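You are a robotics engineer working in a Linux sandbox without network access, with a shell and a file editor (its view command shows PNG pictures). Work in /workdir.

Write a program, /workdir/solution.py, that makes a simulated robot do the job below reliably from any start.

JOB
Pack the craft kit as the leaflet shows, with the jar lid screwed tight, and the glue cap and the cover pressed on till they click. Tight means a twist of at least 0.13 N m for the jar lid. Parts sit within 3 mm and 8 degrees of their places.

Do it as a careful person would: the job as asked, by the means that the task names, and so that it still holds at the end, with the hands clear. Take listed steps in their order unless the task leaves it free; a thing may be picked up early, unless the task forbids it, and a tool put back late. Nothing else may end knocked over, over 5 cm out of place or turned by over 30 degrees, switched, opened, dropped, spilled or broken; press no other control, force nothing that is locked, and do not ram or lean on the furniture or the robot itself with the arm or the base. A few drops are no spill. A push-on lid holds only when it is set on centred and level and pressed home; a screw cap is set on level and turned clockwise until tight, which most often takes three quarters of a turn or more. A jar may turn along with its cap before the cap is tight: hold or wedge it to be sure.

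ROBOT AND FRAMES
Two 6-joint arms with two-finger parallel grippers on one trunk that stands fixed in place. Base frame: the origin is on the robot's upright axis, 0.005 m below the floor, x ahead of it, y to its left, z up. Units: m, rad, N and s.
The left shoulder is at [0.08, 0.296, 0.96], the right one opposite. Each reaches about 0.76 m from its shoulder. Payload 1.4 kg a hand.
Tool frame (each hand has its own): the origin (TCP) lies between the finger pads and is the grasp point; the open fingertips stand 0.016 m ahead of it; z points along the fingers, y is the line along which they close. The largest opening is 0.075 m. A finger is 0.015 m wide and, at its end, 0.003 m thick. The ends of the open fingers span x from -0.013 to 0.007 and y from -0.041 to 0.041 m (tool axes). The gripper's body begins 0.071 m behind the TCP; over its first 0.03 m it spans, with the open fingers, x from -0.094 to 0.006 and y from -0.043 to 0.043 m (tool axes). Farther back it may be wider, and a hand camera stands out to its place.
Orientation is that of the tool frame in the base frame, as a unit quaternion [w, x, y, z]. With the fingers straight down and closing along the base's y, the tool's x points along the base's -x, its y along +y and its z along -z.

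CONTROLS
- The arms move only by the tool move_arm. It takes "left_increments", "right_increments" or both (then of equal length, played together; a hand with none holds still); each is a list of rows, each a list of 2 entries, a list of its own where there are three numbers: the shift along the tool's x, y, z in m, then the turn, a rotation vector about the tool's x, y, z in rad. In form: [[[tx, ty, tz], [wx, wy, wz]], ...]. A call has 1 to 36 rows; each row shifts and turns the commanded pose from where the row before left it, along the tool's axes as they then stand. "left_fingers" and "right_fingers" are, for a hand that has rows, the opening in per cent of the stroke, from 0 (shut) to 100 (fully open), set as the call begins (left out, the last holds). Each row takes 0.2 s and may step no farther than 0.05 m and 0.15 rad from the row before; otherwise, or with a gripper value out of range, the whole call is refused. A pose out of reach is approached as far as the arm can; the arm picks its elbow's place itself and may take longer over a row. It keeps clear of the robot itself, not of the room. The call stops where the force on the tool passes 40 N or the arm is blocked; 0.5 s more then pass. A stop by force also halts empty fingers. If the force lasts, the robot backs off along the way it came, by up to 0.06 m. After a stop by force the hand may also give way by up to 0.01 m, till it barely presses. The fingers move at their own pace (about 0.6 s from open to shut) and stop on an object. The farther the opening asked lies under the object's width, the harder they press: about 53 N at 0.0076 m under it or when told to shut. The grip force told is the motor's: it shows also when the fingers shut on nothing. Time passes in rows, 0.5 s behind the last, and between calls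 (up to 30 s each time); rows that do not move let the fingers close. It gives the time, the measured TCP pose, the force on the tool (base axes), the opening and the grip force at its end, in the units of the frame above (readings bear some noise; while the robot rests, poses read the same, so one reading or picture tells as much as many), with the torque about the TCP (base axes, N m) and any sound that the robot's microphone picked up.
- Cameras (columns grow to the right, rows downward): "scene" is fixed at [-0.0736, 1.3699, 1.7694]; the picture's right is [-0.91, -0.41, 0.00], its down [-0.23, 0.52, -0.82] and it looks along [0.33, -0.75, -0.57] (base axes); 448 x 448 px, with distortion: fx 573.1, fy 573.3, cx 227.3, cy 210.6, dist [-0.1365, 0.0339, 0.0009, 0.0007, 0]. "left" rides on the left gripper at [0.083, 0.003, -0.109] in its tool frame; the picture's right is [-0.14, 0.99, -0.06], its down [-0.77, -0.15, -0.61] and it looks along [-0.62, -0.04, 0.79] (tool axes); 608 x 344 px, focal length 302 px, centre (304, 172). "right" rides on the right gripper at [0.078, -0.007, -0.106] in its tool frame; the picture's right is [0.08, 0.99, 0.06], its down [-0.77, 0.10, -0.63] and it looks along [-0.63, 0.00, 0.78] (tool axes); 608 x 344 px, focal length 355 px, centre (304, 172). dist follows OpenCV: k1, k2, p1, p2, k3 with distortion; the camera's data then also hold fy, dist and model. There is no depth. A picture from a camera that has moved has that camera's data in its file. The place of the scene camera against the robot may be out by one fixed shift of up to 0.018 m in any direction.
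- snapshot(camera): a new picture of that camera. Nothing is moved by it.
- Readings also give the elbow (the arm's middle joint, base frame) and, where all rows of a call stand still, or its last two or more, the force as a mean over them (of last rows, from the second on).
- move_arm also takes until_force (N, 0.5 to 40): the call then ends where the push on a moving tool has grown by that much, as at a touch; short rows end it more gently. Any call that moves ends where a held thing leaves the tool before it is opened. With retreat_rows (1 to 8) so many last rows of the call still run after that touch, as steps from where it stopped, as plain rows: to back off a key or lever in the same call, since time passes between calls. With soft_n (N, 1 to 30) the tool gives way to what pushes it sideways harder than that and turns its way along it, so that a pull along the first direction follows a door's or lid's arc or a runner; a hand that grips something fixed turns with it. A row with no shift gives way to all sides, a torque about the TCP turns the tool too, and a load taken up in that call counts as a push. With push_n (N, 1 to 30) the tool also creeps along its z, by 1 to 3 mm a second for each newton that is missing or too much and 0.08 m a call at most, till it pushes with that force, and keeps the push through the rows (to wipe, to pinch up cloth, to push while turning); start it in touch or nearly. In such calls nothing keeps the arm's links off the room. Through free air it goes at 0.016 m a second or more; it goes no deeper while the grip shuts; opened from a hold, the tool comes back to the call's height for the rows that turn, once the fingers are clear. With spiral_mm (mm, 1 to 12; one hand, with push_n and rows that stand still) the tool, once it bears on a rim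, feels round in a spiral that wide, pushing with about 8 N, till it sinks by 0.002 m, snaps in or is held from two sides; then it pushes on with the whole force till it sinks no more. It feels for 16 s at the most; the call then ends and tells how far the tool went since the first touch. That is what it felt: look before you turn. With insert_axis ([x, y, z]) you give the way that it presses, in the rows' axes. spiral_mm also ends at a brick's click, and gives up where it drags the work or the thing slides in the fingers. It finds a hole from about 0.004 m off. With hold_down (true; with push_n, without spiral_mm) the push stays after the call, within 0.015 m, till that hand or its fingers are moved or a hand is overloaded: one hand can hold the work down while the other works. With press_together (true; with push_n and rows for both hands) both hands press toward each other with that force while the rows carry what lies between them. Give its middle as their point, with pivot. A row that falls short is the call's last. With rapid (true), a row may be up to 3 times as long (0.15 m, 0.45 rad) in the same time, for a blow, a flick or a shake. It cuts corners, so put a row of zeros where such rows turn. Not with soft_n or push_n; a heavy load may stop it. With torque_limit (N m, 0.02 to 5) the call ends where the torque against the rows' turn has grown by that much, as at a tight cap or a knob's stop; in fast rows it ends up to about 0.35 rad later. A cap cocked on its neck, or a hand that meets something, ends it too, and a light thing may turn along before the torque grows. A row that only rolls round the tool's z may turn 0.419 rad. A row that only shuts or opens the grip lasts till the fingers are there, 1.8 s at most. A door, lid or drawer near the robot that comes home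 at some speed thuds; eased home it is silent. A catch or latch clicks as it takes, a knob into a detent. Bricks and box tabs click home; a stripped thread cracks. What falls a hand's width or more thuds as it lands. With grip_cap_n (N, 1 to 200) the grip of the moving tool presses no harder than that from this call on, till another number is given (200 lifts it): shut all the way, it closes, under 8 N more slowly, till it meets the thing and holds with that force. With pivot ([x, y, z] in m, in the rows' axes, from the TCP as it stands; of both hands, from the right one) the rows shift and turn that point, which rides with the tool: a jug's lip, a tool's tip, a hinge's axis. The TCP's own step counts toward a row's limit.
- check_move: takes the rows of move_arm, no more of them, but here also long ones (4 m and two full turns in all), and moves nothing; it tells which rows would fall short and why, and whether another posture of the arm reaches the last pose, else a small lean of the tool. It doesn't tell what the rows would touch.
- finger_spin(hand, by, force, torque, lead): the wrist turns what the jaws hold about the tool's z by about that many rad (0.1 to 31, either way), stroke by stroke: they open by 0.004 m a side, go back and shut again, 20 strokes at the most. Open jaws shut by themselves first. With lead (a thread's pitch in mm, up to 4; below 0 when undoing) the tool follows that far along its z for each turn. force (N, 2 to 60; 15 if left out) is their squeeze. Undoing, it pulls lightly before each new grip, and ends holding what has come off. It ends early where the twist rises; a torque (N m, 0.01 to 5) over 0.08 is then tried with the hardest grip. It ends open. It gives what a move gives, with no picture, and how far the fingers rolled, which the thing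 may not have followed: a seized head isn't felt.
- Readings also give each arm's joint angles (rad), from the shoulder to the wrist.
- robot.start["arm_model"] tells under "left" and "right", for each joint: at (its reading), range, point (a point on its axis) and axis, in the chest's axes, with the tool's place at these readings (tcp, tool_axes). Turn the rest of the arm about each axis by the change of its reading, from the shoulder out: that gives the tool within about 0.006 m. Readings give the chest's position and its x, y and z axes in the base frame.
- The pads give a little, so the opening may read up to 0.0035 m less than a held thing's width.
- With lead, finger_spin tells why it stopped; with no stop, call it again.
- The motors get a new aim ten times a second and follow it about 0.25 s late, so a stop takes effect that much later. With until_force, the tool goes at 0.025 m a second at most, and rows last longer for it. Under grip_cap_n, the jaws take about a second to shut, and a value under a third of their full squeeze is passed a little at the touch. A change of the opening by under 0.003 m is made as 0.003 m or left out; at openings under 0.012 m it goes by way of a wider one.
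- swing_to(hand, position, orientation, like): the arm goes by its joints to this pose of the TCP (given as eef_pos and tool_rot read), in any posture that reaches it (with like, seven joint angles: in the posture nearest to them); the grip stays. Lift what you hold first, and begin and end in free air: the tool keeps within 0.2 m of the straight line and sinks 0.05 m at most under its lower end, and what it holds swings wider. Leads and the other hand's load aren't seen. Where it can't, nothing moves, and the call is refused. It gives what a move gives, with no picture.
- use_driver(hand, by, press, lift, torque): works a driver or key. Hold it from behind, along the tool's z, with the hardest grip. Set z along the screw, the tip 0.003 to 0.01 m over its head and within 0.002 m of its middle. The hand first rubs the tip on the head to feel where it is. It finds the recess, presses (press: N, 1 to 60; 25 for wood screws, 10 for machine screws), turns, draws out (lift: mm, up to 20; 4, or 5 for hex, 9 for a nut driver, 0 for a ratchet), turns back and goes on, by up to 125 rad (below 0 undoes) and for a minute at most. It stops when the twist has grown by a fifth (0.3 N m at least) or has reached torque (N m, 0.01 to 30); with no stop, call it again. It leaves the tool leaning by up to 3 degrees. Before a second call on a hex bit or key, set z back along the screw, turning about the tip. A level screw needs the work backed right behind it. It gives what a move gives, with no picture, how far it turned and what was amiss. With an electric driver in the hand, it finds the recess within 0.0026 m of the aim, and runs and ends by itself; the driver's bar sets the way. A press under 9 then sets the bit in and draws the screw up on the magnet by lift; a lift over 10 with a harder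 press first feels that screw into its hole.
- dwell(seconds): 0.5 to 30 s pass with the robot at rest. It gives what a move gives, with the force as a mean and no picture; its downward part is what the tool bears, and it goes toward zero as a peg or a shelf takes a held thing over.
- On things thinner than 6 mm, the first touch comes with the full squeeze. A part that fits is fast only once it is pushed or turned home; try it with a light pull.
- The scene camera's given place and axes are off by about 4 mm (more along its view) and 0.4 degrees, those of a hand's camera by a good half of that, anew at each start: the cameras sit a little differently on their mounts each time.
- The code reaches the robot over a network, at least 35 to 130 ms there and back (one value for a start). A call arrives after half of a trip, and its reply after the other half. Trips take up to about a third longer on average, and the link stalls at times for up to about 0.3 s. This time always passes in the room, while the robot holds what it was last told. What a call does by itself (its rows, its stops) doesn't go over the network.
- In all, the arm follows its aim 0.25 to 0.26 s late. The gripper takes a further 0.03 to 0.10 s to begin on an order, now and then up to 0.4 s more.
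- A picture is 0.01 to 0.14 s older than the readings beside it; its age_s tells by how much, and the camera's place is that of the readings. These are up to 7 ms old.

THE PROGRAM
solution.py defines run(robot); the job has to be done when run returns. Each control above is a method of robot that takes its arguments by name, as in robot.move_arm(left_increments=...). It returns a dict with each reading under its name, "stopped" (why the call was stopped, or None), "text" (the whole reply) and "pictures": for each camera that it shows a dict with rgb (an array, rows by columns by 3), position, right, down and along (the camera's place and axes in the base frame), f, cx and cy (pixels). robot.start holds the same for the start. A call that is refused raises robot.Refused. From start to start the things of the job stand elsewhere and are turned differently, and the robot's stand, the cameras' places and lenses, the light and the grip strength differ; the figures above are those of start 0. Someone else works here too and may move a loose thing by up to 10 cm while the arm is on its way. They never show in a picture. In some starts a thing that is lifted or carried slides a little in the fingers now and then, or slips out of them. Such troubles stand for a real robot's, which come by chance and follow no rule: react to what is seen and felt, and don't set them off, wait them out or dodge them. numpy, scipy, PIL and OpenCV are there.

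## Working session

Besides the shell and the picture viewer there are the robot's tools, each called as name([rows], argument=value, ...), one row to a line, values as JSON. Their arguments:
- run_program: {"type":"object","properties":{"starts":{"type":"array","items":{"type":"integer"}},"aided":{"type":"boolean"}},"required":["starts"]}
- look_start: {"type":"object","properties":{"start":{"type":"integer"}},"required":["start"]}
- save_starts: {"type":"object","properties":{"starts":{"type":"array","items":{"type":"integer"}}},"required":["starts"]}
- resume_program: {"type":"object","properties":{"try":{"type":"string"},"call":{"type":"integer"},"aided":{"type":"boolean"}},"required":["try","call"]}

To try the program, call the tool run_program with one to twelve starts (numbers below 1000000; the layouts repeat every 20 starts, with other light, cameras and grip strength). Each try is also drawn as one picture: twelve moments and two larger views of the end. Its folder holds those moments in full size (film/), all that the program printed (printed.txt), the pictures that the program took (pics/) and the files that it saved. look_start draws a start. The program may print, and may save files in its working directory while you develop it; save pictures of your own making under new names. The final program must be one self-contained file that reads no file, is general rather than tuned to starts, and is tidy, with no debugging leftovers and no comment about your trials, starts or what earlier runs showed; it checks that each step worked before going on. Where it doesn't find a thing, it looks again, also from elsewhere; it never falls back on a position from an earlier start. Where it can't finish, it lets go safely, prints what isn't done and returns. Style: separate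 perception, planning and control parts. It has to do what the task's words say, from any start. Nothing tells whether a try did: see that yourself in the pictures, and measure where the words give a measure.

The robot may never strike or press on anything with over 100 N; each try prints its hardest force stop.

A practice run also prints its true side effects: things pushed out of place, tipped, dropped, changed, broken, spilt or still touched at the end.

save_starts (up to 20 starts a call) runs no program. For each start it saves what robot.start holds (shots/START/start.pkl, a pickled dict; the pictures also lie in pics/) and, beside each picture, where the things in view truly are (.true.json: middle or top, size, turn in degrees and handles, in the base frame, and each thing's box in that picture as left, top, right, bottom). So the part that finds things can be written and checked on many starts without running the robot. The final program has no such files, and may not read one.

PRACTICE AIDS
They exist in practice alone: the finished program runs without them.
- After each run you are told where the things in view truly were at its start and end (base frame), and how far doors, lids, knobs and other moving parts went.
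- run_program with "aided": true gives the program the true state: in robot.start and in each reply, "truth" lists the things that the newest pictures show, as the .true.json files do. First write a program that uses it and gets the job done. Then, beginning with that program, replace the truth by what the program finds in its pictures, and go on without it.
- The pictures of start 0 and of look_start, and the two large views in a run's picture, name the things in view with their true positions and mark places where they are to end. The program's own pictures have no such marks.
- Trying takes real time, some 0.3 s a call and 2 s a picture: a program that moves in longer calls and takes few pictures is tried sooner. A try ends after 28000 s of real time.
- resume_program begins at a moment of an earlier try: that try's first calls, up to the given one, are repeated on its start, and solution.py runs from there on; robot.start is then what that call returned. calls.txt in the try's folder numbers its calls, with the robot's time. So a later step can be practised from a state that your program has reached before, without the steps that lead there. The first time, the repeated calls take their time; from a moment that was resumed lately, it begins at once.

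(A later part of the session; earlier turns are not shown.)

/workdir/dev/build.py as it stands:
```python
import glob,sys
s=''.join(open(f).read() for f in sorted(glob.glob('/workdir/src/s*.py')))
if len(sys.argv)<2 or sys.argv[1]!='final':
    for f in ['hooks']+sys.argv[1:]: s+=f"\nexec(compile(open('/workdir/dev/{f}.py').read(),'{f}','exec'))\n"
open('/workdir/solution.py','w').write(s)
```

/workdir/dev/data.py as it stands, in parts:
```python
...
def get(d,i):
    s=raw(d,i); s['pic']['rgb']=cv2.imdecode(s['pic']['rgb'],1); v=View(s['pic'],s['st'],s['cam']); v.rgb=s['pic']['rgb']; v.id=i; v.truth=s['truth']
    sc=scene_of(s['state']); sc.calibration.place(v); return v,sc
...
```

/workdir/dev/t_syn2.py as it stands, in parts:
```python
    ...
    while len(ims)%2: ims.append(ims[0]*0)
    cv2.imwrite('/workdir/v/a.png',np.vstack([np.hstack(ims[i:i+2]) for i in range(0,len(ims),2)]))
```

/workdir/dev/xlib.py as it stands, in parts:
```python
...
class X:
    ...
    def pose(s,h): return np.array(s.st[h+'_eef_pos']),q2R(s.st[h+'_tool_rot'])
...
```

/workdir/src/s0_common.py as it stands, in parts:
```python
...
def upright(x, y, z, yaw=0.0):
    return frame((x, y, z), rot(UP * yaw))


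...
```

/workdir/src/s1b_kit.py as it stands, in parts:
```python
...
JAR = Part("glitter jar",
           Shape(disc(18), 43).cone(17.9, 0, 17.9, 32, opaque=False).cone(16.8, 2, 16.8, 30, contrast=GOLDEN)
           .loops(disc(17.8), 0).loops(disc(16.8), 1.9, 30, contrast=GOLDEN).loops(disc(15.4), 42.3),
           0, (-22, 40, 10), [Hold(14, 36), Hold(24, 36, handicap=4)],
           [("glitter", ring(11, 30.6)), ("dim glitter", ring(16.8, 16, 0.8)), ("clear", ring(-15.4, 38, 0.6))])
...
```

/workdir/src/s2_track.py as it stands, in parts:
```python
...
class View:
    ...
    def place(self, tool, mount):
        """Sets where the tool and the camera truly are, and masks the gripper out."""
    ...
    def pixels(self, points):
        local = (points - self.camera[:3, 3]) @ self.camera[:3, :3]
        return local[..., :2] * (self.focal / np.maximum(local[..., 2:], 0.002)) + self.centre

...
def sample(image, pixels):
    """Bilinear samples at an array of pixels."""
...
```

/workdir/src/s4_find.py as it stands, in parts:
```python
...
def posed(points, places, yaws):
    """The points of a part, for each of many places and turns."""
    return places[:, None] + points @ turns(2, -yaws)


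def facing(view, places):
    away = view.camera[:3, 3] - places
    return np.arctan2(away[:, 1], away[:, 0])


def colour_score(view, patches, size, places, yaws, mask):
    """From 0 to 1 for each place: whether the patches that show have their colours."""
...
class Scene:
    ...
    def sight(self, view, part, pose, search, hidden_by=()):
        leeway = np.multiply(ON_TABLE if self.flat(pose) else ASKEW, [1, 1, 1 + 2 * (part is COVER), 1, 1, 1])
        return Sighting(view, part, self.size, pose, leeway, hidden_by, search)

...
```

run_program(starts=[201,202,203,204,205,206,207,208,209,210])

```text
start 201: the program ran to its end; ended at 892 s after 598 calls; force stops 0; side effects: none; picture: runs/043_start201/film.png
truly, at the start (base frame, m): kit base middle [0.67, 0.087, 0.75], turned 104.0 degrees; chalk pastel middle [0.457, 0.024, 0.737], turned -156.0 degrees; chalk pastel middle [0.414, -0.068, 0.737], turned -64.0 degrees; chalk pastel middle [0.431, 0.273, 0.737], turned 19.0 degrees; chalk pastel middle [0.641, 0.495, 0.737], turned 26.0 degrees; glue bottle middle [0.595, 0.357, 0.759], turned -99.0 degrees; glitter jar middle [0.58, 0.266, 0.751], turned 36.0 degrees; yarn spool middle [0.401, 0.384, 0.75], turned -160.0 degrees; sticker roll middle [0.504, 0.316, 0.74], turned 36.0 degrees; stamp block middle [0.457, 0.208, 0.743], turned 38.0 degrees; bottle cap middle [0.442, 0.106, 0.74], turned -85.0 degrees; jar lid middle [0.383, -0.127, 0.736], turned -29.0 degrees; kit cover middle [0.582, -0.214, 0.778], turned 106.0 degrees; venus ball middle [0.447, 0.707, 0.756], turned -97.0 degrees; neptune ball middle [0.412, 0.796, 0.758], turned -117.0 degrees; saturn ball middle [0.507, 0.713, 0.76], turned -86.0 degrees
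truly, at the end (base frame, m): kit base middle [0.441, 0.037, 0.75], turned 81.0 degrees; chalk pastel middle [0.453, -0.053, 0.747], turned -99.0 degrees; chalk pastel middle [0.457, -0.022, 0.747], turned -99.0 degrees; chalk pastel middle [0.462, 0.009, 0.747], turned 81.0 degrees; chalk pastel middle [0.466, 0.039, 0.747], turned -99.0 degrees; glue bottle middle [0.392, -0.036, 0.768], turned -150.0 degrees; glitter jar middle [0.401, 0.022, 0.76], turned 68.0 degrees; yarn spool middle [0.41, 0.08, 0.766], turned 144.0 degrees; sticker roll middle [0.454, 0.114, 0.756], turned 10.0 degrees; stamp block middle [0.485, 0.072, 0.753], turned -9.0 degrees; bottle cap middle [0.392, -0.036, 0.792], turned -99.0 degrees; jar lid middle [0.401, 0.022, 0.778], turned 5.0 degrees; kit cover middle [0.441, 0.037, 0.783], turned 81.0 degrees
The kit is packed.

start 202: the program ran to its end; ended at 1037 s after 693 calls; force stops 0; side effects: none; picture: runs/043_start202/film.png
truly, at the start (base frame, m): kit base middle [0.583, -0.236, 0.753], turned -96.0 degrees; chalk pastel middle [0.593, 0.182, 0.741], turned 132.0 degrees; chalk pastel middle [0.376, -0.089, 0.741], turned 176.0 degrees; chalk pastel middle [0.589, 0.271, 0.741], turned -14.0 degrees; chalk pastel middle [0.503, -0.015, 0.741], turned -39.0 degrees; glue bottle middle [0.431, -0.175, 0.762], turned -92.0 degrees; glitter jar middle [0.491, 0.155, 0.754], turned 180.0 degrees; yarn spool middle [0.392, -0.269, 0.754], turned 132.0 degrees; sticker roll middle [0.714, -0.361, 0.743], turned -72.0 degrees; stamp block middle [0.472, 0.047, 0.746], turned 129.0 degrees; bottle cap middle [0.68, -0.081, 0.743], turned 85.0 degrees; jar lid middle [0.415, -0.388, 0.739],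 turned 176.0 degrees; kit cover middle [0.477, -0.506, 0.782], turned -12.0 degrees
truly, at the end (base frame, m): kit base middle [0.439, -0.376, 0.753], turned -79.0 degrees; chalk pastel middle [0.398, -0.295, 0.75], turned 101.0 degrees; chalk pastel middle [0.404, -0.326, 0.75], turned 101.0 degrees; chalk pastel middle [0.41, -0.357, 0.75], turned -80.0 degrees; chalk pastel middle [0.417, -0.387, 0.75], turned -80.0 degrees; glue bottle middle [0.461, -0.29, 0.772], turned -120.0 degrees; glitter jar middle [0.472, -0.349, 0.764], turned 41.0 degrees; yarn spool middle [0.484, -0.407, 0.77], turned 105.0 degrees; sticker roll middle [0.453, -0.454, 0.759], turned -146.0 degrees; stamp block middle [0.41, -0.425, 0.756], turned 101.0 degrees; bottle cap middle [0.461, -0.29, 0.796], turned 54.0 degrees; jar lid middle [0.472, -0.349, 0.782], turned 8.0 degrees; kit cover middle [0.439, -0.376, 0.787], turned -80.0 degrees; venus ball middle [0.533, 0.451, 0.759], turned -104.0 degrees
the cover has moved
the glitter jar has moved
the lid hasn't caught the thread
The kit is packed.

start 203: the program ran to its end; ended at 842 s after 516 calls; force stops 0; side effects: none; picture: runs/043_start203/film.png
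truly, at the start (base frame, m): kit base middle [0.554, -0.046, 0.751], turned -105.0 degrees; chalk pastel middle [0.544, 0.186, 0.738], turned -51.0 degrees; chalk pastel middle [0.772, 0.232, 0.738], turned 174.0 degrees; chalk pastel middle [0.36, 0.039, 0.738], turned 139.0 degrees; chalk pastel middle [0.415, -0.063, 0.738], turned 1.0 degrees; glue bottle middle [0.466, 0.218, 0.76], turned 70.0 degrees; glitter jar middle [0.389, 0.314, 0.752], turned -26.0 degrees; yarn spool middle [0.455, 0.042, 0.751], turned -99.0 degrees; sticker roll middle [0.384, 0.173, 0.741], turned -115.0 degrees; stamp block middle [0.602, 0.125, 0.744], turned -82.0 degrees; bottle cap middle [0.413, -0.215, 0.741], turned 177.0 degrees; jar lid middle [0.572, 0.293, 0.736], turned 102.0 degrees; kit cover middle [0.548, -0.411, 0.779], turned -13.0 degrees; neptune ball middle [0.468, 0.659, 0.759], turned -66.0 degrees; saturn ball middle [0.553, 0.554, 0.761], turned -93.0 degrees
truly, at the end (base frame, m): kit base middle [0.372, 0.014, 0.751], turned -93.0 degrees; chalk pastel middle [0.353, 0.102, 0.748], turned -93.0 degrees; chalk pastel middle [0.351, 0.07, 0.748], turned -93.0 degrees; chalk pastel middle [0.349, 0.039, 0.748], turned -93.0 degrees; chalk pastel middle [0.348, 0.009, 0.748], turned -93.0 degrees; glue bottle middle [0.414, 0.092, 0.769], turned 55.0 degrees; glitter jar middle [0.411, 0.033, 0.761], turned -53.0 degrees; yarn spool middle [0.409, -0.026, 0.767], turned -116.0 degrees; sticker roll middle [0.368, -0.065, 0.757], turned 170.0 degrees; stamp block middle [0.333, -0.026, 0.753], turned 177.0 degrees; bottle cap middle [0.414, 0.092, 0.793], turned -35.0 degrees; jar lid middle [0.411, 0.033, 0.779], turned 23.0 degrees; kit cover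 middle [0.372, 0.014, 0.784], turned 87.0 degrees
The kit is packed.

start 204: the program ran to its end; ended at 840 s after 548 calls; force stops 0; side effects: none; picture: runs/043_start204/film.png
truly, at the start (base frame, m): kit base middle [0.613, 0.11, 0.765], turned 10.0 degrees; chalk pastel middle [0.658, 0.359, 0.753], turned -168.0 degrees; chalk pastel middle [0.521, 0.261, 0.753], turned 99.0 degrees; chalk pastel middle [0.431, 0.078, 0.753], turned -91.0 degrees; chalk pastel middle [0.395, 0.152, 0.753], turned 123.0 degrees; glue bottle middle [0.597, 0.229, 0.774], turned -161.0 degrees; glitter jar middle [0.436, 0.26, 0.766], turned -138.0 degrees; yarn spool middle [0.559, -0.446, 0.766], turned -168.0 degrees; sticker roll middle [0.414, -0.141, 0.755], turned 144.0 degrees; stamp block middle [0.465, 0.362, 0.759], turned -171.0 degrees; bottle cap middle [0.446, 0.181, 0.755], turned -48.0 degrees; jar lid middle [0.512, -0.159, 0.751], turned 85.0 degrees; kit cover middle [0.631, -0.259, 0.794], turned -62.0 degrees; venus ball middle [0.456, 0.593, 0.771], turned -99.0 degrees; saturn ball middle [0.537, 0.561, 0.775], turned -88.0 degrees; jupiter ball middle [0.61, 0.574, 0.781], turned -80.0 degrees
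truly, at the end (base frame, m): kit base middle [0.435, 0.028, 0.765], turned -2.0 degrees; chalk pastel middle [0.348, 0.006, 0.763], turned -2.0 degrees; chalk pastel middle [0.379, 0.005, 0.763], turned -2.0 degrees; chalk pastel middle [0.41, 0.004, 0.763], turned 178.0 degrees; chalk pastel middle [0.441, 0.004, 0.763], turned -2.0 degrees; glue bottle middle [0.356, 0.068, 0.784], turned 174.0 degrees; glitter jar middle [0.415, 0.066, 0.776], turned 87.0 degrees; yarn spool middle [0.474, 0.066, 0.782], turned -135.0 degrees; sticker roll middle [0.514, 0.026, 0.772], turned 173.0 degrees; stamp block middle [0.476, -0.01, 0.768], turned 178.0 degrees; bottle cap middle [0.356, 0.068, 0.808], turned -69.0 degrees; jar lid middle [0.415, 0.066, 0.794], turned -47.0 degrees; kit cover middle [0.435, 0.028, 0.799], turned -2.0 degrees
the grey chalk isn't where it was
the jar lid isn't where it was
The kit is packed.

start 205: the program ran to its end; ended at 938 s after 634 calls; force stops 0; side effects: none; picture: runs/043_start205/film.png
truly, at the start (base frame, m): kit base middle [0.503, -0.013, 0.752], turned -167.0 degrees; chalk pastel middle [0.327, 0.002, 0.74], turned 116.0 degrees; chalk pastel middle [0.429, -0.195, 0.74], turned -124.0 degrees; chalk pastel middle [0.343, 0.072, 0.74], turned -122.0 degrees; chalk pastel middle [0.299, 0.201, 0.74], turned 121.0 degrees; glue bottle middle [0.387, 0.363, 0.761], turned 113.0 degrees; glitter jar middle [0.646, -0.13, 0.753], turned 131.0 degrees; yarn spool middle [0.627, 0.141, 0.752], turned 134.0 degrees; sticker roll middle [0.533, 0.372, 0.742], turned -45.0 degrees; stamp block middle [0.422, 0.1, 0.745], turned 132.0 degrees; bottle cap middle [0.531, -0.225, 0.742], turned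 -46.0 degrees; jar lid middle [0.497, -0.134, 0.738], turned -4.0 degrees; kit cover middle [0.602, -0.323, 0.781], turned -137.0 degrees
truly, at the end (base frame, m): kit base middle [0.405, -0.031, 0.752], turned -165.0 degrees; chalk pastel middle [0.483, 0.015, 0.749], turned 15.0 degrees; chalk pastel middle [0.453, 0.007, 0.749], turned 15.0 degrees; chalk pastel middle [0.422, -0.001, 0.749], turned -165.0 degrees; chalk pastel middle [0.392, -0.009, 0.749], turned 15.0 degrees; glue bottle middle [0.494, -0.047, 0.771], turned 70.0 degrees; glitter jar middle [0.435, -0.063, 0.763], turned 142.0 degrees; yarn spool middle [0.378, -0.078, 0.769], turned 64.0 degrees; sticker roll middle [0.327, -0.05, 0.758], turned -128.0 degrees; stamp block middle [0.353, -0.006, 0.755], turned -165.0 degrees; bottle cap middle [0.494, -0.047, 0.795], turned 29.0 degrees; jar lid middle [0.416, -0.126, 0.738], turned -33.0 degrees; kit cover middle [0.602, -0.323, 0.781], turned -137.0 degrees
the fingers missed the base
the fingers missed the yellow chalk
the fingers missed the yellow chalk
the fingers missed the yellow chalk
the fingers missed the yellow chalk
the fingers missed the yellow chalk
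the fingers missed the yellow chalk
the glitter jar has moved
the fingers missed the jar lid
the fingers missed the jar lid
the fingers missed the jar lid
the jar lid has slipped out
stopped in row 11 (right hand): the held thing left the tool; the commanded pose is now the measured one
stopped in row 3 (right hand): the held thing left the tool; the commanded pose is now the measured one
the jar lid has slipped out
stopped in row 3 (right hand): the held thing left the tool; the commanded pose is now the measured one
the fingers missed the jar lid
the jar lid has slipped out
stopped in row 5 (right hand): the held thing left the tool; the commanded pose is now the measured one
the fingers missed the jar lid
the jar lid has slipped out
stopped in row 3 (right hand): the held thing left the tool; the commanded pose is now the measured one
Not done: jar lid, cover

start 206: the program ran to its end; ended at 788 s after 528 calls; force stops 0; side effects: none; picture: runs/043_start206/film.png
truly, at the start (base frame, m): kit base middle [0.497, 0.026, 0.767], turned -136.0 degrees; chalk pastel middle [0.522, 0.197, 0.755], turned 6.0 degrees; chalk pastel middle [0.388, 0.413, 0.755], turned -123.0 degrees; chalk pastel middle [0.361, 0.239, 0.755], turned 172.0 degrees; chalk pastel middle [0.288, -0.067, 0.755], turned -83.0 degrees; glue bottle middle [0.362, -0.269, 0.776], turned 129.0 degrees; glitter jar middle [0.347, 0.14, 0.768], turned -109.0 degrees; yarn spool middle [0.608, 0.163, 0.768], turned 56.0 degrees; sticker roll middle [0.406, -0.213, 0.757], turned -19.0 degrees; stamp block middle [0.591, 0.311, 0.761], turned -55.0 degrees; bottle cap middle [0.46, 0.188, 0.757], turned -178.0 degrees; jar lid middle [0.266, 0.385, 0.753], turned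 83.0 degrees; kit cover middle [0.564, -0.295, 0.795], turned 141.0 degrees
truly, at the end (base frame, m): kit base middle [0.402, -0.058, 0.767], turned -133.0 degrees; chalk pastel middle [0.441, 0.022, 0.764], turned 47.0 degrees; chalk pastel middle [0.42, -0.001, 0.764], turned -133.0 degrees; chalk pastel middle [0.4, -0.024, 0.764], turned -133.0 degrees; chalk pastel middle [0.38, -0.047, 0.764], turned -133.0 degrees; glue bottle middle [0.482, -0.025, 0.785], turned 168.0 degrees; glitter jar middle [0.442, -0.068, 0.777], turned 179.0 degrees; yarn spool middle [0.404, -0.111, 0.783], turned -2.0 degrees; sticker roll middle [0.348, -0.114, 0.773], turned 17.0 degrees; stamp block middle [0.347, -0.063, 0.77], turned -133.0 degrees; bottle cap middle [0.482, -0.025, 0.809], turned -84.0 degrees; jar lid middle [0.442, -0.068, 0.795], turned 172.0 degrees; kit cover middle [0.402, -0.058, 0.8], turned -133.0 degrees
the base has moved
The kit is packed.

start 207: the program ran to its end; ended at 819 s after 553 calls; force stops 0; side effects: none; picture: runs/043_start207/film.png
truly, at the start (base frame, m): kit base middle [0.481, 0.108, 0.753], turned 118.0 degrees; chalk pastel middle [0.421, 0.299, 0.741], turned 169.0 degrees; chalk pastel middle [0.624, 0.021, 0.741], turned -36.0 degrees; chalk pastel middle [0.233, 0.213, 0.741], turned -49.0 degrees; chalk pastel middle [0.33, 0.29, 0.741], turned 49.0 degrees; glue bottle middle [0.404, -0.096, 0.763], turned -102.0 degrees; glitter jar middle [0.303, 0.053, 0.754], turned -116.0 degrees; yarn spool middle [0.291, 0.179, 0.754], turned -110.0 degrees; sticker roll middle [0.544, 0.351, 0.743], turned -66.0 degrees; stamp block middle [0.558, 0.255, 0.747], turned -150.0 degrees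; bottle cap middle [0.534, -0.111, 0.743], turned -7.0 degrees; jar lid middle [0.654, -0.097, 0.739], turned -171.0 degrees; kit cover middle [0.767, -0.322, 0.783], turned 121.0 degrees; saturn ball middle [0.155, 0.466, 0.763], turned -51.0 degrees
truly, at the end (base frame, m): kit base middle [0.402, 0.071, 0.753], turned 118.0 degrees; chalk pastel middle [0.465, 0.003, 0.751], turned 118.0 degrees; chalk pastel middle [0.451, 0.032, 0.751], turned 118.0 degrees; chalk pastel middle [0.436, 0.06, 0.751], turned 118.0 degrees; chalk pastel middle [0.42, 0.089, 0.751], turned 118.0 degrees; glue bottle middle [0.405, -0.02, 0.772], turned -79.0 degrees; glitter jar middle [0.303, 0.053, 0.754], turned -116.0 degrees; yarn spool middle [0.348, 0.087, 0.771], turned -108.0 degrees; sticker roll middle [0.365, 0.144, 0.76], turned -113.0 degrees; stamp block middle [0.416, 0.128, 0.756], turned 118.0 degrees; bottle cap middle [0.534, -0.111, 0.743], turned -7.0 degrees; jar lid middle [0.654, -0.097, 0.739], turned -171.0 degrees; kit cover middle [0.767, -0.322, 0.783], turned 121.0 degrees; saturn ball middle [0.155, 0.466, 0.763], turned -51.0 degrees; jupiter ball middle [0.242, 0.531, 0.768], turned -21.0 degrees
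the pink chalk isn't where it was
the glitter jar doesn't show
the glitter jar doesn't show
the glitter jar doesn't show
Not done: glitter jar, glue cap, jar lid, cover

start 208: the program ran to its end; ended at 812 s after 531 calls; force stops 0; side effects: none; picture: runs/043_start208/film.png
truly, at the start (base frame, m): kit base middle [0.503, -0.023, 0.757], turned 168.0 degrees; chalk pastel middle [0.306, 0.157, 0.744], turned -162.0 degrees; chalk pastel middle [0.567, 0.191, 0.744], turned -142.0 degrees; chalk pastel middle [0.407, -0.262, 0.744], turned -117.0 degrees; chalk pastel middle [0.468, 0.386, 0.744], turned -4.0 degrees; glue bottle middle [0.479, 0.139, 0.767], turned -164.0 degrees; glitter jar middle [0.319, -0.105, 0.758], turned -11.0 degrees; yarn spool middle [0.572, 0.082, 0.758], turned 97.0 degrees; sticker roll middle [0.668, 0.281, 0.747], turned 55.0 degrees; stamp block middle [0.309, 0.048, 0.75], turned -71.0 degrees; bottle cap middle [0.4, -0.306, 0.747], turned -30.0 degrees; jar lid middle [0.632, 0.2, 0.742], turned -96.0 degrees; kit cover middle [0.596, -0.358, 0.788], turned 131.0 degrees; venus ball middle [0.395, 0.639, 0.762], turned -116.0 degrees; saturn ball middle [0.459, 0.648, 0.766], turned -122.0 degrees; earth ball middle [0.517, 0.678, 0.763], turned -77.0 degrees
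truly, at the end (base frame, m): kit base middle [0.445, -0.04, 0.757], turned 156.0 degrees; chalk pastel middle [0.539, -0.053, 0.754], turned 156.0 degrees; chalk pastel middle [0.508, -0.04, 0.754], turned 156.0 degrees; chalk pastel middle [0.478, -0.027, 0.754], turned -24.0 degrees; chalk pastel middle [0.448, -0.014, 0.754], turned 156.0 degrees; glue bottle middle [0.506, -0.111, 0.777], turned 170.0 degrees; glitter jar middle [0.448, -0.086, 0.768], turned -44.0 degrees; yarn spool middle [0.393, -0.061, 0.775], turned 58.0 degrees; sticker roll middle [0.37, -0.005, 0.764], turned 17.0 degrees; stamp block middle [0.419, 0.014, 0.76], turned -24.0 degrees; bottle cap middle [0.506, -0.111, 0.802], turned -8.0 degrees; jar lid middle [0.448, -0.086, 0.787], turned 77.0 degrees; kit cover middle [0.445, -0.04, 0.793], turned 157.0 degrees
The kit is packed.

start 209: the program ran to its end; ended at 933 s after 616 calls; force stops 0; side effects: none; picture: runs/043_start209/film.png
truly, at the start (base frame, m): kit base middle [0.566, 0.092, 0.755], turned -93.0 degrees; chalk pastel middle [0.46, -0.1, 0.742], turned -180.0 degrees; chalk pastel middle [0.508, 0.263, 0.742], turned 179.0 degrees; chalk pastel middle [0.35, -0.044, 0.742], turned -72.0 degrees; chalk pastel middle [0.703, 0.172, 0.742], turned -157.0 degrees; glue bottle middle [0.458, 0.108, 0.764], turned -84.0 degrees; glitter jar middle [0.475, 0.315, 0.756], turned 70.0 degrees; yarn spool middle [0.452, 0.198, 0.755], turned -25.0 degrees; sticker roll middle [0.692, 0.35, 0.745], turned 176.0 degrees; stamp block middle [0.437, -0.017, 0.748], turned 172.0 degrees; bottle cap middle [0.371, 0.459, 0.745], turned 105.0 degrees; jar lid middle [0.593, 0.482, 0.74],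 turned -100.0 degrees; kit cover middle [0.605, -0.267, 0.785], turned 137.0 degrees; venus ball middle [0.376, 0.731, 0.76], turned -51.0 degrees; saturn ball middle [0.434, 0.71, 0.764], turned -67.0 degrees; neptune ball middle [0.343, 0.783, 0.763], turned -48.0 degrees
truly, at the end (base frame, m): kit base middle [0.379, 0.061, 0.755], turned -93.0 degrees; chalk pastel middle [0.359, 0.151, 0.752], turned -93.0 degrees; chalk pastel middle [0.358, 0.119, 0.752], turned 87.0 degrees; chalk pastel middle [0.356, 0.087, 0.752], turned -93.0 degrees; chalk pastel middle [0.354, 0.054, 0.752], turned 87.0 degrees; glue bottle middle [0.423, 0.141, 0.774], turned -80.0 degrees; glitter jar middle [0.419, 0.079, 0.766], turned 17.0 degrees; yarn spool middle [0.416, 0.019, 0.772], turned -53.0 degrees; sticker roll middle [0.374, -0.021, 0.761], turned 81.0 degrees; stamp block middle [0.338, 0.018, 0.758], turned 87.0 degrees; bottle cap middle [0.423, 0.141, 0.799], turned 95.0 degrees; jar lid middle [0.419, 0.079, 0.785], turned 128.0 degrees; kit cover middle [0.379, 0.061, 0.79], turned -93.0 degrees
The kit is packed.

start 210: the program ran to its end; ended at 815 s after 545 calls; force stops 0; side effects: none; picture: runs/043_start210/film.png
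truly, at the start (base frame, m): kit base middle [0.517, -0.05, 0.762], turned -91.0 degrees; chalk pastel middle [0.369, -0.134, 0.75], turned 132.0 degrees; chalk pastel middle [0.333, -0.265, 0.75], turned -46.0 degrees; chalk pastel middle [0.486, 0.182, 0.75], turned 173.0 degrees; chalk pastel middle [0.635, -0.148, 0.75], turned -28.0 degrees; glue bottle middle [0.386, -0.432, 0.772], turned 36.0 degrees; glitter jar middle [0.646, -0.056, 0.763], turned -103.0 degrees; yarn spool middle [0.406, 0.261, 0.763], turned -49.0 degrees; sticker roll middle [0.357, -0.062, 0.752], turned 43.0 degrees; stamp block middle [0.417, 0.079, 0.756], turned 46.0 degrees; bottle cap middle [0.431, -0.273, 0.752], turned 143.0 degrees; jar lid middle [0.343, 0.035, 0.748], turned 124.0 degrees; kit cover middle [0.623, -0.411, 0.792], turned -122.0 degrees
truly, at the end (base frame, m): kit base middle [0.451, -0.289, 0.762], turned -104.0 degrees; chalk pastel middle [0.448, -0.197, 0.76], turned 76.0 degrees; chalk pastel middle [0.44, -0.228, 0.76], turned -104.0 degrees; chalk pastel middle [0.433, -0.259, 0.76], turned 76.0 degrees; chalk pastel middle [0.425, -0.29, 0.76], turned -104.0 degrees; glue bottle middle [0.508, -0.219, 0.781], turned 71.0 degrees; glitter jar middle [0.493, -0.278, 0.773], turned 171.0 degrees; yarn spool middle [0.48, -0.335, 0.779], turned -130.0 degrees; sticker roll middle [0.431, -0.366, 0.769], turned -76.0 degrees; stamp block middle [0.404, -0.322, 0.765], turned -14.0 degrees; bottle cap middle [0.508, -0.219, 0.806], turned 150.0 degrees; jar lid middle [0.493, -0.278, 0.792], turned -147.0 degrees; kit cover middle [0.451, -0.289, 0.797], turned -103.0 degrees; venus ball middle [0.453, 0.546, 0.768], turned -85.0 degrees
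the base has moved
The kit is packed.
```

```bash
cd /workdir; cp solution.py dev/final_043.py; python dev/build.py; ls runs/043_start205 runs/043_start205/pics | head -20
```

```text
runs/043_start205:
calls.txt
film
film.png
pics
printed.txt
solution.py

runs/043_start205/pics:
000_left.json
000_left.png
000_right.json
000_right.png
000_scene.json
000_scene.png
001_left.json
001_left.png
003_right.json
003_right.png
007_left.json
```

run_program(starts=[205,207,202], aided=true)

```text
start 205: the program ran to its end; ended at 902 s after 607 calls; force stops 0; side effects: none; picture: runs/044_start205/film.png
truly, at the start (base frame, m): kit base middle [0.503, -0.013, 0.752], turned -167.0 degrees; chalk pastel middle [0.327, 0.002, 0.74], turned 116.0 degrees; chalk pastel middle [0.429, -0.195, 0.74], turned -124.0 degrees; chalk pastel middle [0.343, 0.072, 0.74], turned -122.0 degrees; chalk pastel middle [0.299, 0.201, 0.74], turned 121.0 degrees; glue bottle middle [0.387, 0.363, 0.761], turned 113.0 degrees; glitter jar middle [0.646, -0.13, 0.753], turned 131.0 degrees; yarn spool middle [0.627, 0.141, 0.752], turned 134.0 degrees; sticker roll middle [0.533, 0.372, 0.742], turned -45.0 degrees; stamp block middle [0.422, 0.1, 0.745], turned 132.0 degrees; bottle cap middle [0.531, -0.225, 0.742], turned -46.0 degrees; jar lid middle [0.497, -0.134, 0.738], turned -4.0 degrees; kit cover middle [0.602, -0.323, 0.781], turned -137.0 degrees
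truly, at the end (base frame, m): kit base middle [0.403, -0.042, 0.752], turned -167.0 degrees; chalk pastel middle [0.482, 0.001, 0.749], turned 13.0 degrees; chalk pastel middle [0.452, -0.006, 0.749], turned 13.0 degrees; chalk pastel middle [0.421, -0.013, 0.749], turned -167.0 degrees; chalk pastel middle [0.391, -0.02, 0.749], turned 13.0 degrees; glue bottle middle [0.49, -0.062, 0.771], turned 71.0 degrees; glitter jar middle [0.432, -0.074, 0.763], turned 98.0 degrees; yarn spool middle [0.375, -0.088, 0.769], turned 80.0 degrees; sticker roll middle [0.325, -0.059, 0.758], turned -120.0 degrees; stamp block middle [0.353, -0.015, 0.755], turned 103.0 degrees; bottle cap middle [0.49, -0.062, 0.795], turned -26.0 degrees; jar lid middle [0.432, -0.074, 0.781], turned -166.0 degrees; kit cover middle [0.403, -0.042, 0.786], turned -167.0 degrees

start 207: the program ran to its end; ended at 820 s after 547 calls; force stops 0; side effects: none; picture: runs/044_start207/film.png
truly, at the start (base frame, m): kit base middle [0.481, 0.108, 0.753], turned 118.0 degrees; chalk pastel middle [0.421, 0.299, 0.741], turned 169.0 degrees; chalk pastel middle [0.624, 0.021, 0.741], turned -36.0 degrees; chalk pastel middle [0.233, 0.213, 0.741], turned -49.0 degrees; chalk pastel middle [0.33, 0.29, 0.741], turned 49.0 degrees; glue bottle middle [0.404, -0.096, 0.763], turned -102.0 degrees; glitter jar middle [0.303, 0.053, 0.754], turned -116.0 degrees; yarn spool middle [0.291, 0.179, 0.754], turned -110.0 degrees; sticker roll middle [0.544, 0.351, 0.743], turned -66.0 degrees; stamp block middle [0.558, 0.255, 0.747], turned -150.0 degrees; bottle cap middle [0.534, -0.111, 0.743], turned -7.0 degrees; jar lid middle [0.654, -0.097, 0.739], turned -171.0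 degrees; kit cover middle [0.767, -0.322, 0.783], turned 121.0 degrees; saturn ball middle [0.155, 0.466, 0.763], turned -51.0 degrees
truly, at the end (base frame, m): kit base middle [0.404, 0.067, 0.753], turned 117.0 degrees; chalk pastel middle [0.466, -0.001, 0.751], turned 117.0 degrees; chalk pastel middle [0.452, 0.027, 0.751], turned 117.0 degrees; chalk pastel middle [0.437, 0.056, 0.751], turned 117.0 degrees; chalk pastel middle [0.423, 0.084, 0.751], turned 117.0 degrees; glue bottle middle [0.407, -0.025, 0.772], turned -82.0 degrees; glitter jar middle [0.303, 0.053, 0.754], turned -116.0 degrees; yarn spool middle [0.35, 0.083, 0.771], turned -125.0 degrees; sticker roll middle [0.368, 0.14, 0.76], turned -115.0 degrees; stamp block middle [0.419, 0.123, 0.756], turned 117.0 degrees; bottle cap middle [0.534, -0.111, 0.743], turned -7.0 degrees; jar lid middle [0.654, -0.097, 0.739], turned -171.0 degrees; kit cover middle [0.767, -0.322, 0.783], turned 121.0 degrees; saturn ball middle [0.155, 0.466, 0.763], turned -51.0 degrees; jupiter ball middle [0.242, 0.531, 0.768], turned -21.0 degrees
the grey chalk isn't in its seat
the glitter jar doesn't show
the glitter jar doesn't show
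the glitter jar doesn't show

start 202: the program ran to its end; ended at 1204 s after 828 calls; force stops 0; side effects: none; picture: runs/044_start202/film.png
truly, at the start (base frame, m): kit base middle [0.583, -0.236, 0.753], turned -96.0 degrees; chalk pastel middle [0.593, 0.182, 0.741], turned 132.0 degrees; chalk pastel middle [0.376, -0.089, 0.741], turned 176.0 degrees; chalk pastel middle [0.589, 0.271, 0.741], turned -14.0 degrees; chalk pastel middle [0.503, -0.015, 0.741], turned -39.0 degrees; glue bottle middle [0.431, -0.175, 0.762], turned -92.0 degrees; glitter jar middle [0.491, 0.155, 0.754], turned 180.0 degrees; yarn spool middle [0.392, -0.269, 0.754], turned 132.0 degrees; sticker roll middle [0.714, -0.361, 0.743], turned -72.0 degrees; stamp block middle [0.472, 0.047, 0.746], turned 129.0 degrees; bottle cap middle [0.68, -0.081, 0.743], turned 85.0 degrees; jar lid middle [0.415, -0.388, 0.739], turned 176.0 degrees; kit cover middle [0.477, -0.506, 0.782], turned -12.0 degrees
truly, at the end (base frame, m): kit base middle [0.43, -0.302, 0.753], turned -97.0 degrees; chalk pastel middle [0.417, -0.212, 0.75], turned 83.0 degrees; chalk pastel middle [0.413, -0.244, 0.75], turned 83.0 degrees; chalk pastel middle [0.409, -0.274, 0.75], turned -97.0 degrees; chalk pastel middle [0.405, -0.306, 0.75], turned -97.0 degrees; glue bottle middle [0.477, -0.226, 0.772], turned -101.0 degrees; glitter jar middle [0.535, -0.295, 0.754], turned -2.0 degrees; yarn spool middle [0.464, -0.346, 0.77], turned 112.0 degrees; sticker roll middle [0.42, -0.382, 0.759], turned -161.0 degrees; stamp block middle [0.387, -0.34, 0.756], turned 83.0 degrees; bottle cap middle [0.477, -0.226, 0.796], turned 82.0 degrees; jar lid middle [0.47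, -0.286, 0.748], turned 41.0 degrees; kit cover middle [0.477, -0.506, 0.782], turned -12.0 degrees; venus ball middle [0.533, 0.451, 0.759], turned -104.0 degrees
the jar lid isn't where it was
the jar lid has slipped out
stopped in row 8 (right hand): the held thing left the tool; the commanded pose is now the measured one
stopped in row 7 (left hand): the held thing left the tool; the commanded pose is now the measured one
the lid hasn't caught the thread
the jar lid doesn't go in
the jar lid isn't in its seat
the jar lid has moved
the jar lid isn't in its seat
the jar lid isn't where it was
the jar lid isn't in its seat
the fingers missed the jar lid
the jar lid has moved
the hand doesn't get to its place
```

```bash
cd /workdir/dev; grep -n "FIND" ../runs/044_start207/log.txt | cut -c1-420; cat > t_3.py <<'E'
from data import *
import sys
d='/workdir/runs/044_start207'
tiles=[]
v,sc=get(d,21)
C=sc.calibration
np.set_printoptions(suppress=True,precision=2,linewidth=200)
for i in range(3,19):
    v,_=get(d,i); C.place(v)
    p=v.pixels(np.array([0.303,0.053,C.table+0.02]))
    if 0<p[0]<608 and 0<p[1]<344:
        s=sc.sight(v,JAR,upright(0.303,0.053,C.table),12)
        yaw=facing(v,s.pose[None,:3,3])
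        print(i,v.hand,p,'q%.2f c%.2f sc%.2f sh%.2f'%(s.quality,s.colours,s.score,s.share),s.pose[:2,3]*1000,[ (round(float(colour_score(v,[pt],sc.size,s.pose[None,:3,3],yaw,v.free)[0]),2),sample(v.tones,v.pixels(posed(pt[1]*sc.size,s.pose[None,:3,3],yaw)))[0].mean(0)) for pt in JAR.patches])
        im=cv2.getRectSubPix(v.rgb,(150,150),tuple(map(float,p))); im=cv2.resize(im,None,fx=2,fy=2); cv2.putText(im,str(i),(3,20),0,0.7,(255,0,0),2); tiles.append(im)
cv2.imwrite('/workdir/v/a.png',np.hstack(tiles)[...,::-1])
E
python t_3.py
```

```text
38: FIND {'orange chalk': [420.0, 303.0], 'yellow chalk': [625.0, 28.0], 'grey chalk': None, 'pink chalk': [329.0, 294.0], 'stamp': [558.0, 263.0], 'spool': [292.0, 182.0], 'sticker roll': [534.0, 360.0], 'glue bottle': [409.0, -90.0], 'glitter jar': None, 'glue cap': [537.0, -105.0], 'jar lid': [656.0, -90.0], 'cover': [774.0, -309.0]}
73: FIND {'grey chalk': None, 'glitter jar': None}
310: FIND {'grey chalk': [232.0, 215.0], 'glitter jar': None}
435: FIND {'grey chalk': None}
442: FIND {'grey chalk': None}
952: FIND {'glitter jar': None}
987: FIND {'glitter jar': None}
1023: FIND {'glitter jar': None}
1058: FIND {'glitter jar': None}
1094: FIND {'glitter jar': None}
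1129: FIND {'glitter jar': None}
4 left [168.26 160.45] q0.51 c0.00 sc0.08 sh1.00 [304.65  55.9 ] [(0.11, array([ 0.18, -0.22, -0.38], dtype=float32)), (0.26, array([ 0.18, -0.16, -0.61], dtype=float32)), (0.07, array([ 0.13,  0.05, -0.14], dtype=float32))]
8 left [392.8   22.35] q0.51 c0.00 sc0.04 sh1.00 [304.66  57.48] [(0.08, array([ 0.2 , -0.21, -0.36], dtype=float32)), (0.08, array([ 0.21, -0.25, -0.61], dtype=float32)), (0.03, array([ 0.15, -0.04, -0.3 ], dtype=float32))]
12 right [514.35 132.35] q0.66 c0.81 sc0.62 sh1.00 [304.59  56.99] [(0.87, array([ 0.01, -0.22, -0.1 ], dtype=float32)), (0.97, array([ 0.03, -0.16, -0.51], dtype=float32)), (0.95, array([-0.04,  0.01,  0.15], dtype=float32))]
```

View /workdir/v/a.png

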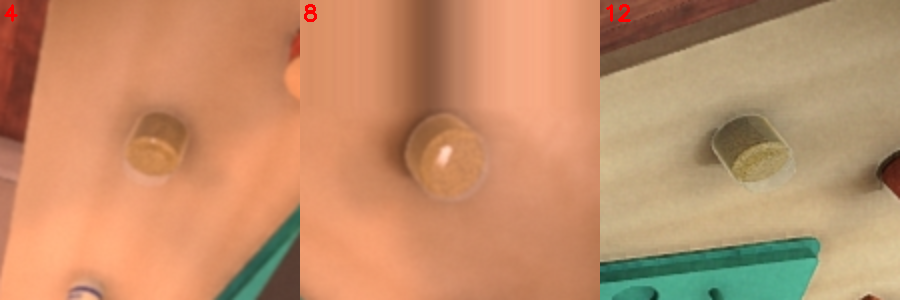

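save_starts(starts=[1000,1001,1002,1003,1004,1005,1006,1007,1008,1009,1010,1011,1012,1013,1014,1015,1016,1017,1018,1019])

```text
shots/1000: start.pkl, pics/000_scene.true.json, pics/000_right.true.json, pics/000_left.true.json
shots/1001: start.pkl, pics/000_scene.true.json, pics/000_right.true.json, pics/000_left.true.json
shots/1002: start.pkl, pics/000_scene.true.json, pics/000_right.true.json, pics/000_left.true.json
shots/1003: start.pkl, pics/000_scene.true.json, pics/000_right.true.json, pics/000_left.true.json
shots/1004: start.pkl, pics/000_scene.true.json, pics/000_right.true.json, pics/000_left.true.json
shots/1005: start.pkl, pics/000_scene.true.json, pics/000_right.true.json, pics/000_left.true.json
shots/1006: start.pkl, pics/000_scene.true.json, pics/000_right.true.json, pics/000_left.true.json
shots/1007: start.pkl, pics/000_scene.true.json, pics/000_right.true.json, pics/000_left.true.json
shots/1008: start.pkl, pics/000_scene.true.json, pics/000_right.true.json, pics/000_left.true.json
shots/1009: start.pkl, pics/000_scene.true.json, pics/000_right.true.json, pics/000_left.true.json
shots/1010: start.pkl, pics/000_scene.true.json, pics/000_right.true.json, pics/000_left.true.json
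shots/1011: start.pkl, pics/000_scene.true.json, pics/000_right.true.json, pics/000_left.true.json
shots/1012: start.pkl, pics/000_scene.true.json, pics/000_right.true.json, pics/000_left.true.json
shots/1013: start.pkl, pics/000_scene.true.json, pics/000_right.true.json, pics/000_left.true.json
shots/1014: start.pkl, pics/000_scene.true.json, pics/000_right.true.json, pics/000_left.true.json
shots/1015: start.pkl, pics/000_scene.true.json, pics/000_right.true.json, pics/000_left.true.json
shots/1016: start.pkl, pics/000_scene.true.json, pics/000_right.true.json, pics/000_left.true.json
shots/1017: start.pkl, pics/000_scene.true.json, pics/000_right.true.json, pics/000_left.true.json
shots/1018: start.pkl, pics/000_scene.true.json, pics/000_right.true.json, pics/000_left.true.json
shots/1019: start.pkl, pics/000_scene.true.json, pics/000_right.true.json, pics/000_left.true.json
```

```bash
cd /workdir; ls shots | wc -l; ls runs | sed 's/.*start//' | sort -un | wc -l; df -h /workdir | tail -1
```

```text
54
85
/dev/vda        252G   12G   70G  15% /
```

```bash
cd /workdir/dev; cat > t_cast.py <<'E'
import glob,cv2,numpy as np
np.set_printoptions(suppress=True,precision=2,linewidth=200)
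D={}
for d in sorted(glob.glob('/workdir/runs/*_start*'))+glob.glob('/workdir/shots/*'): D[int(d.split('start')[-1].split('/')[-1])]=d
R=[]
def tones(im):
    im=cv2.GaussianBlur(im.astype(np.float32),(0,0),1)[::4,::4]; l=np.log(im+8); return np.dstack([l[...,0]-l[...,1],l[...,2]-l[...,1],np.log(im.mean(2)+8)]).reshape(-1,3)
for n,d in sorted(D.items()):
    for h in('left','right'):
        im=cv2.imread(f'{d}/pics/000_{h}.png')
        if im is None: continue
        t=tones(im[150:,:,::-1]); s=t[::37]
        k=np.exp(-0.5*(((s[:,None]-t[None,::5])/[0.025,0.04,0.2])**2).sum(2)).mean(1); m=s[k.argmax()]
        R.append((n,h,m,k.max(),im))
A=np.array([r[2] for r in R]); print(len(A),A.mean(0),A.std(0)); print(np.percentile(A,[0,1,5,50,95,99,100],axis=0))
idx=[]
for c in range(3): o=np.argsort(A[:,c]); idx+=list(o[:3])+list(o[-3:])
T=[]
for i in idx:
    im=cv2.resize(R[i][4],(304,172),interpolation=cv2.INTER_AREA); cv2.putText(im,f'{R[i][0]}{R[i][1][0]} {R[i][2]}',(2,165),0,0.45,(255,0,0),1); T.append(im)
cv2.imwrite('/workdir/v/a.png',np.vstack([np.hstack(T[k:k+6]) for k in(0,6,12)]))
E
python t_cast.py
```

```text
260 [ 0.06 -0.16  4.95] [0.06 0.08 0.38]
[[-0.13 -0.42  3.79]
 [-0.08 -0.35  3.85]
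 [-0.03 -0.29  4.05]
 [ 0.06 -0.16  5.05]
 [ 0.16 -0.02  5.34]
 [ 0.22  0.04  5.44]
 [ 0.4   0.07  5.54]][ WARN:0@1.330] global loadsave.cpp:275 findDecoder imread_('/workdir/runs/027_start110/pics/000_left.png'): can't open/read file: check file path/integrity
[ WARN:0@1.330] global loadsave.cpp:275 findDecoder imread_('/workdir/runs/027_start110/pics/000_right.png'): can't open/read file: check file path/integrity
[ WARN:0@2.297] global loadsave.cpp:275 findDecoder imread_('/workdir/runs/039_start160/pics/000_left.png'): can't open/read file: check file path/integrity
[ WARN:0@2.297] global loadsave.cpp:275 findDecoder imread_('/workdir/runs/039_start160/pics/000_right.png'): can't open/read file: check file path/integrity
[ WARN:0@2.357] global loadsave.cpp:275 findDecoder imread_('/workdir/runs/041_start163/pics/000_left.png'): can't open/read file: check file path/integrity
[ WARN:0@2.357] global loadsave.cpp:275 findDecoder imread_('/workdir/runs/041_start163/pics/000_right.png'): can't open/read file: check file path/integrity
```

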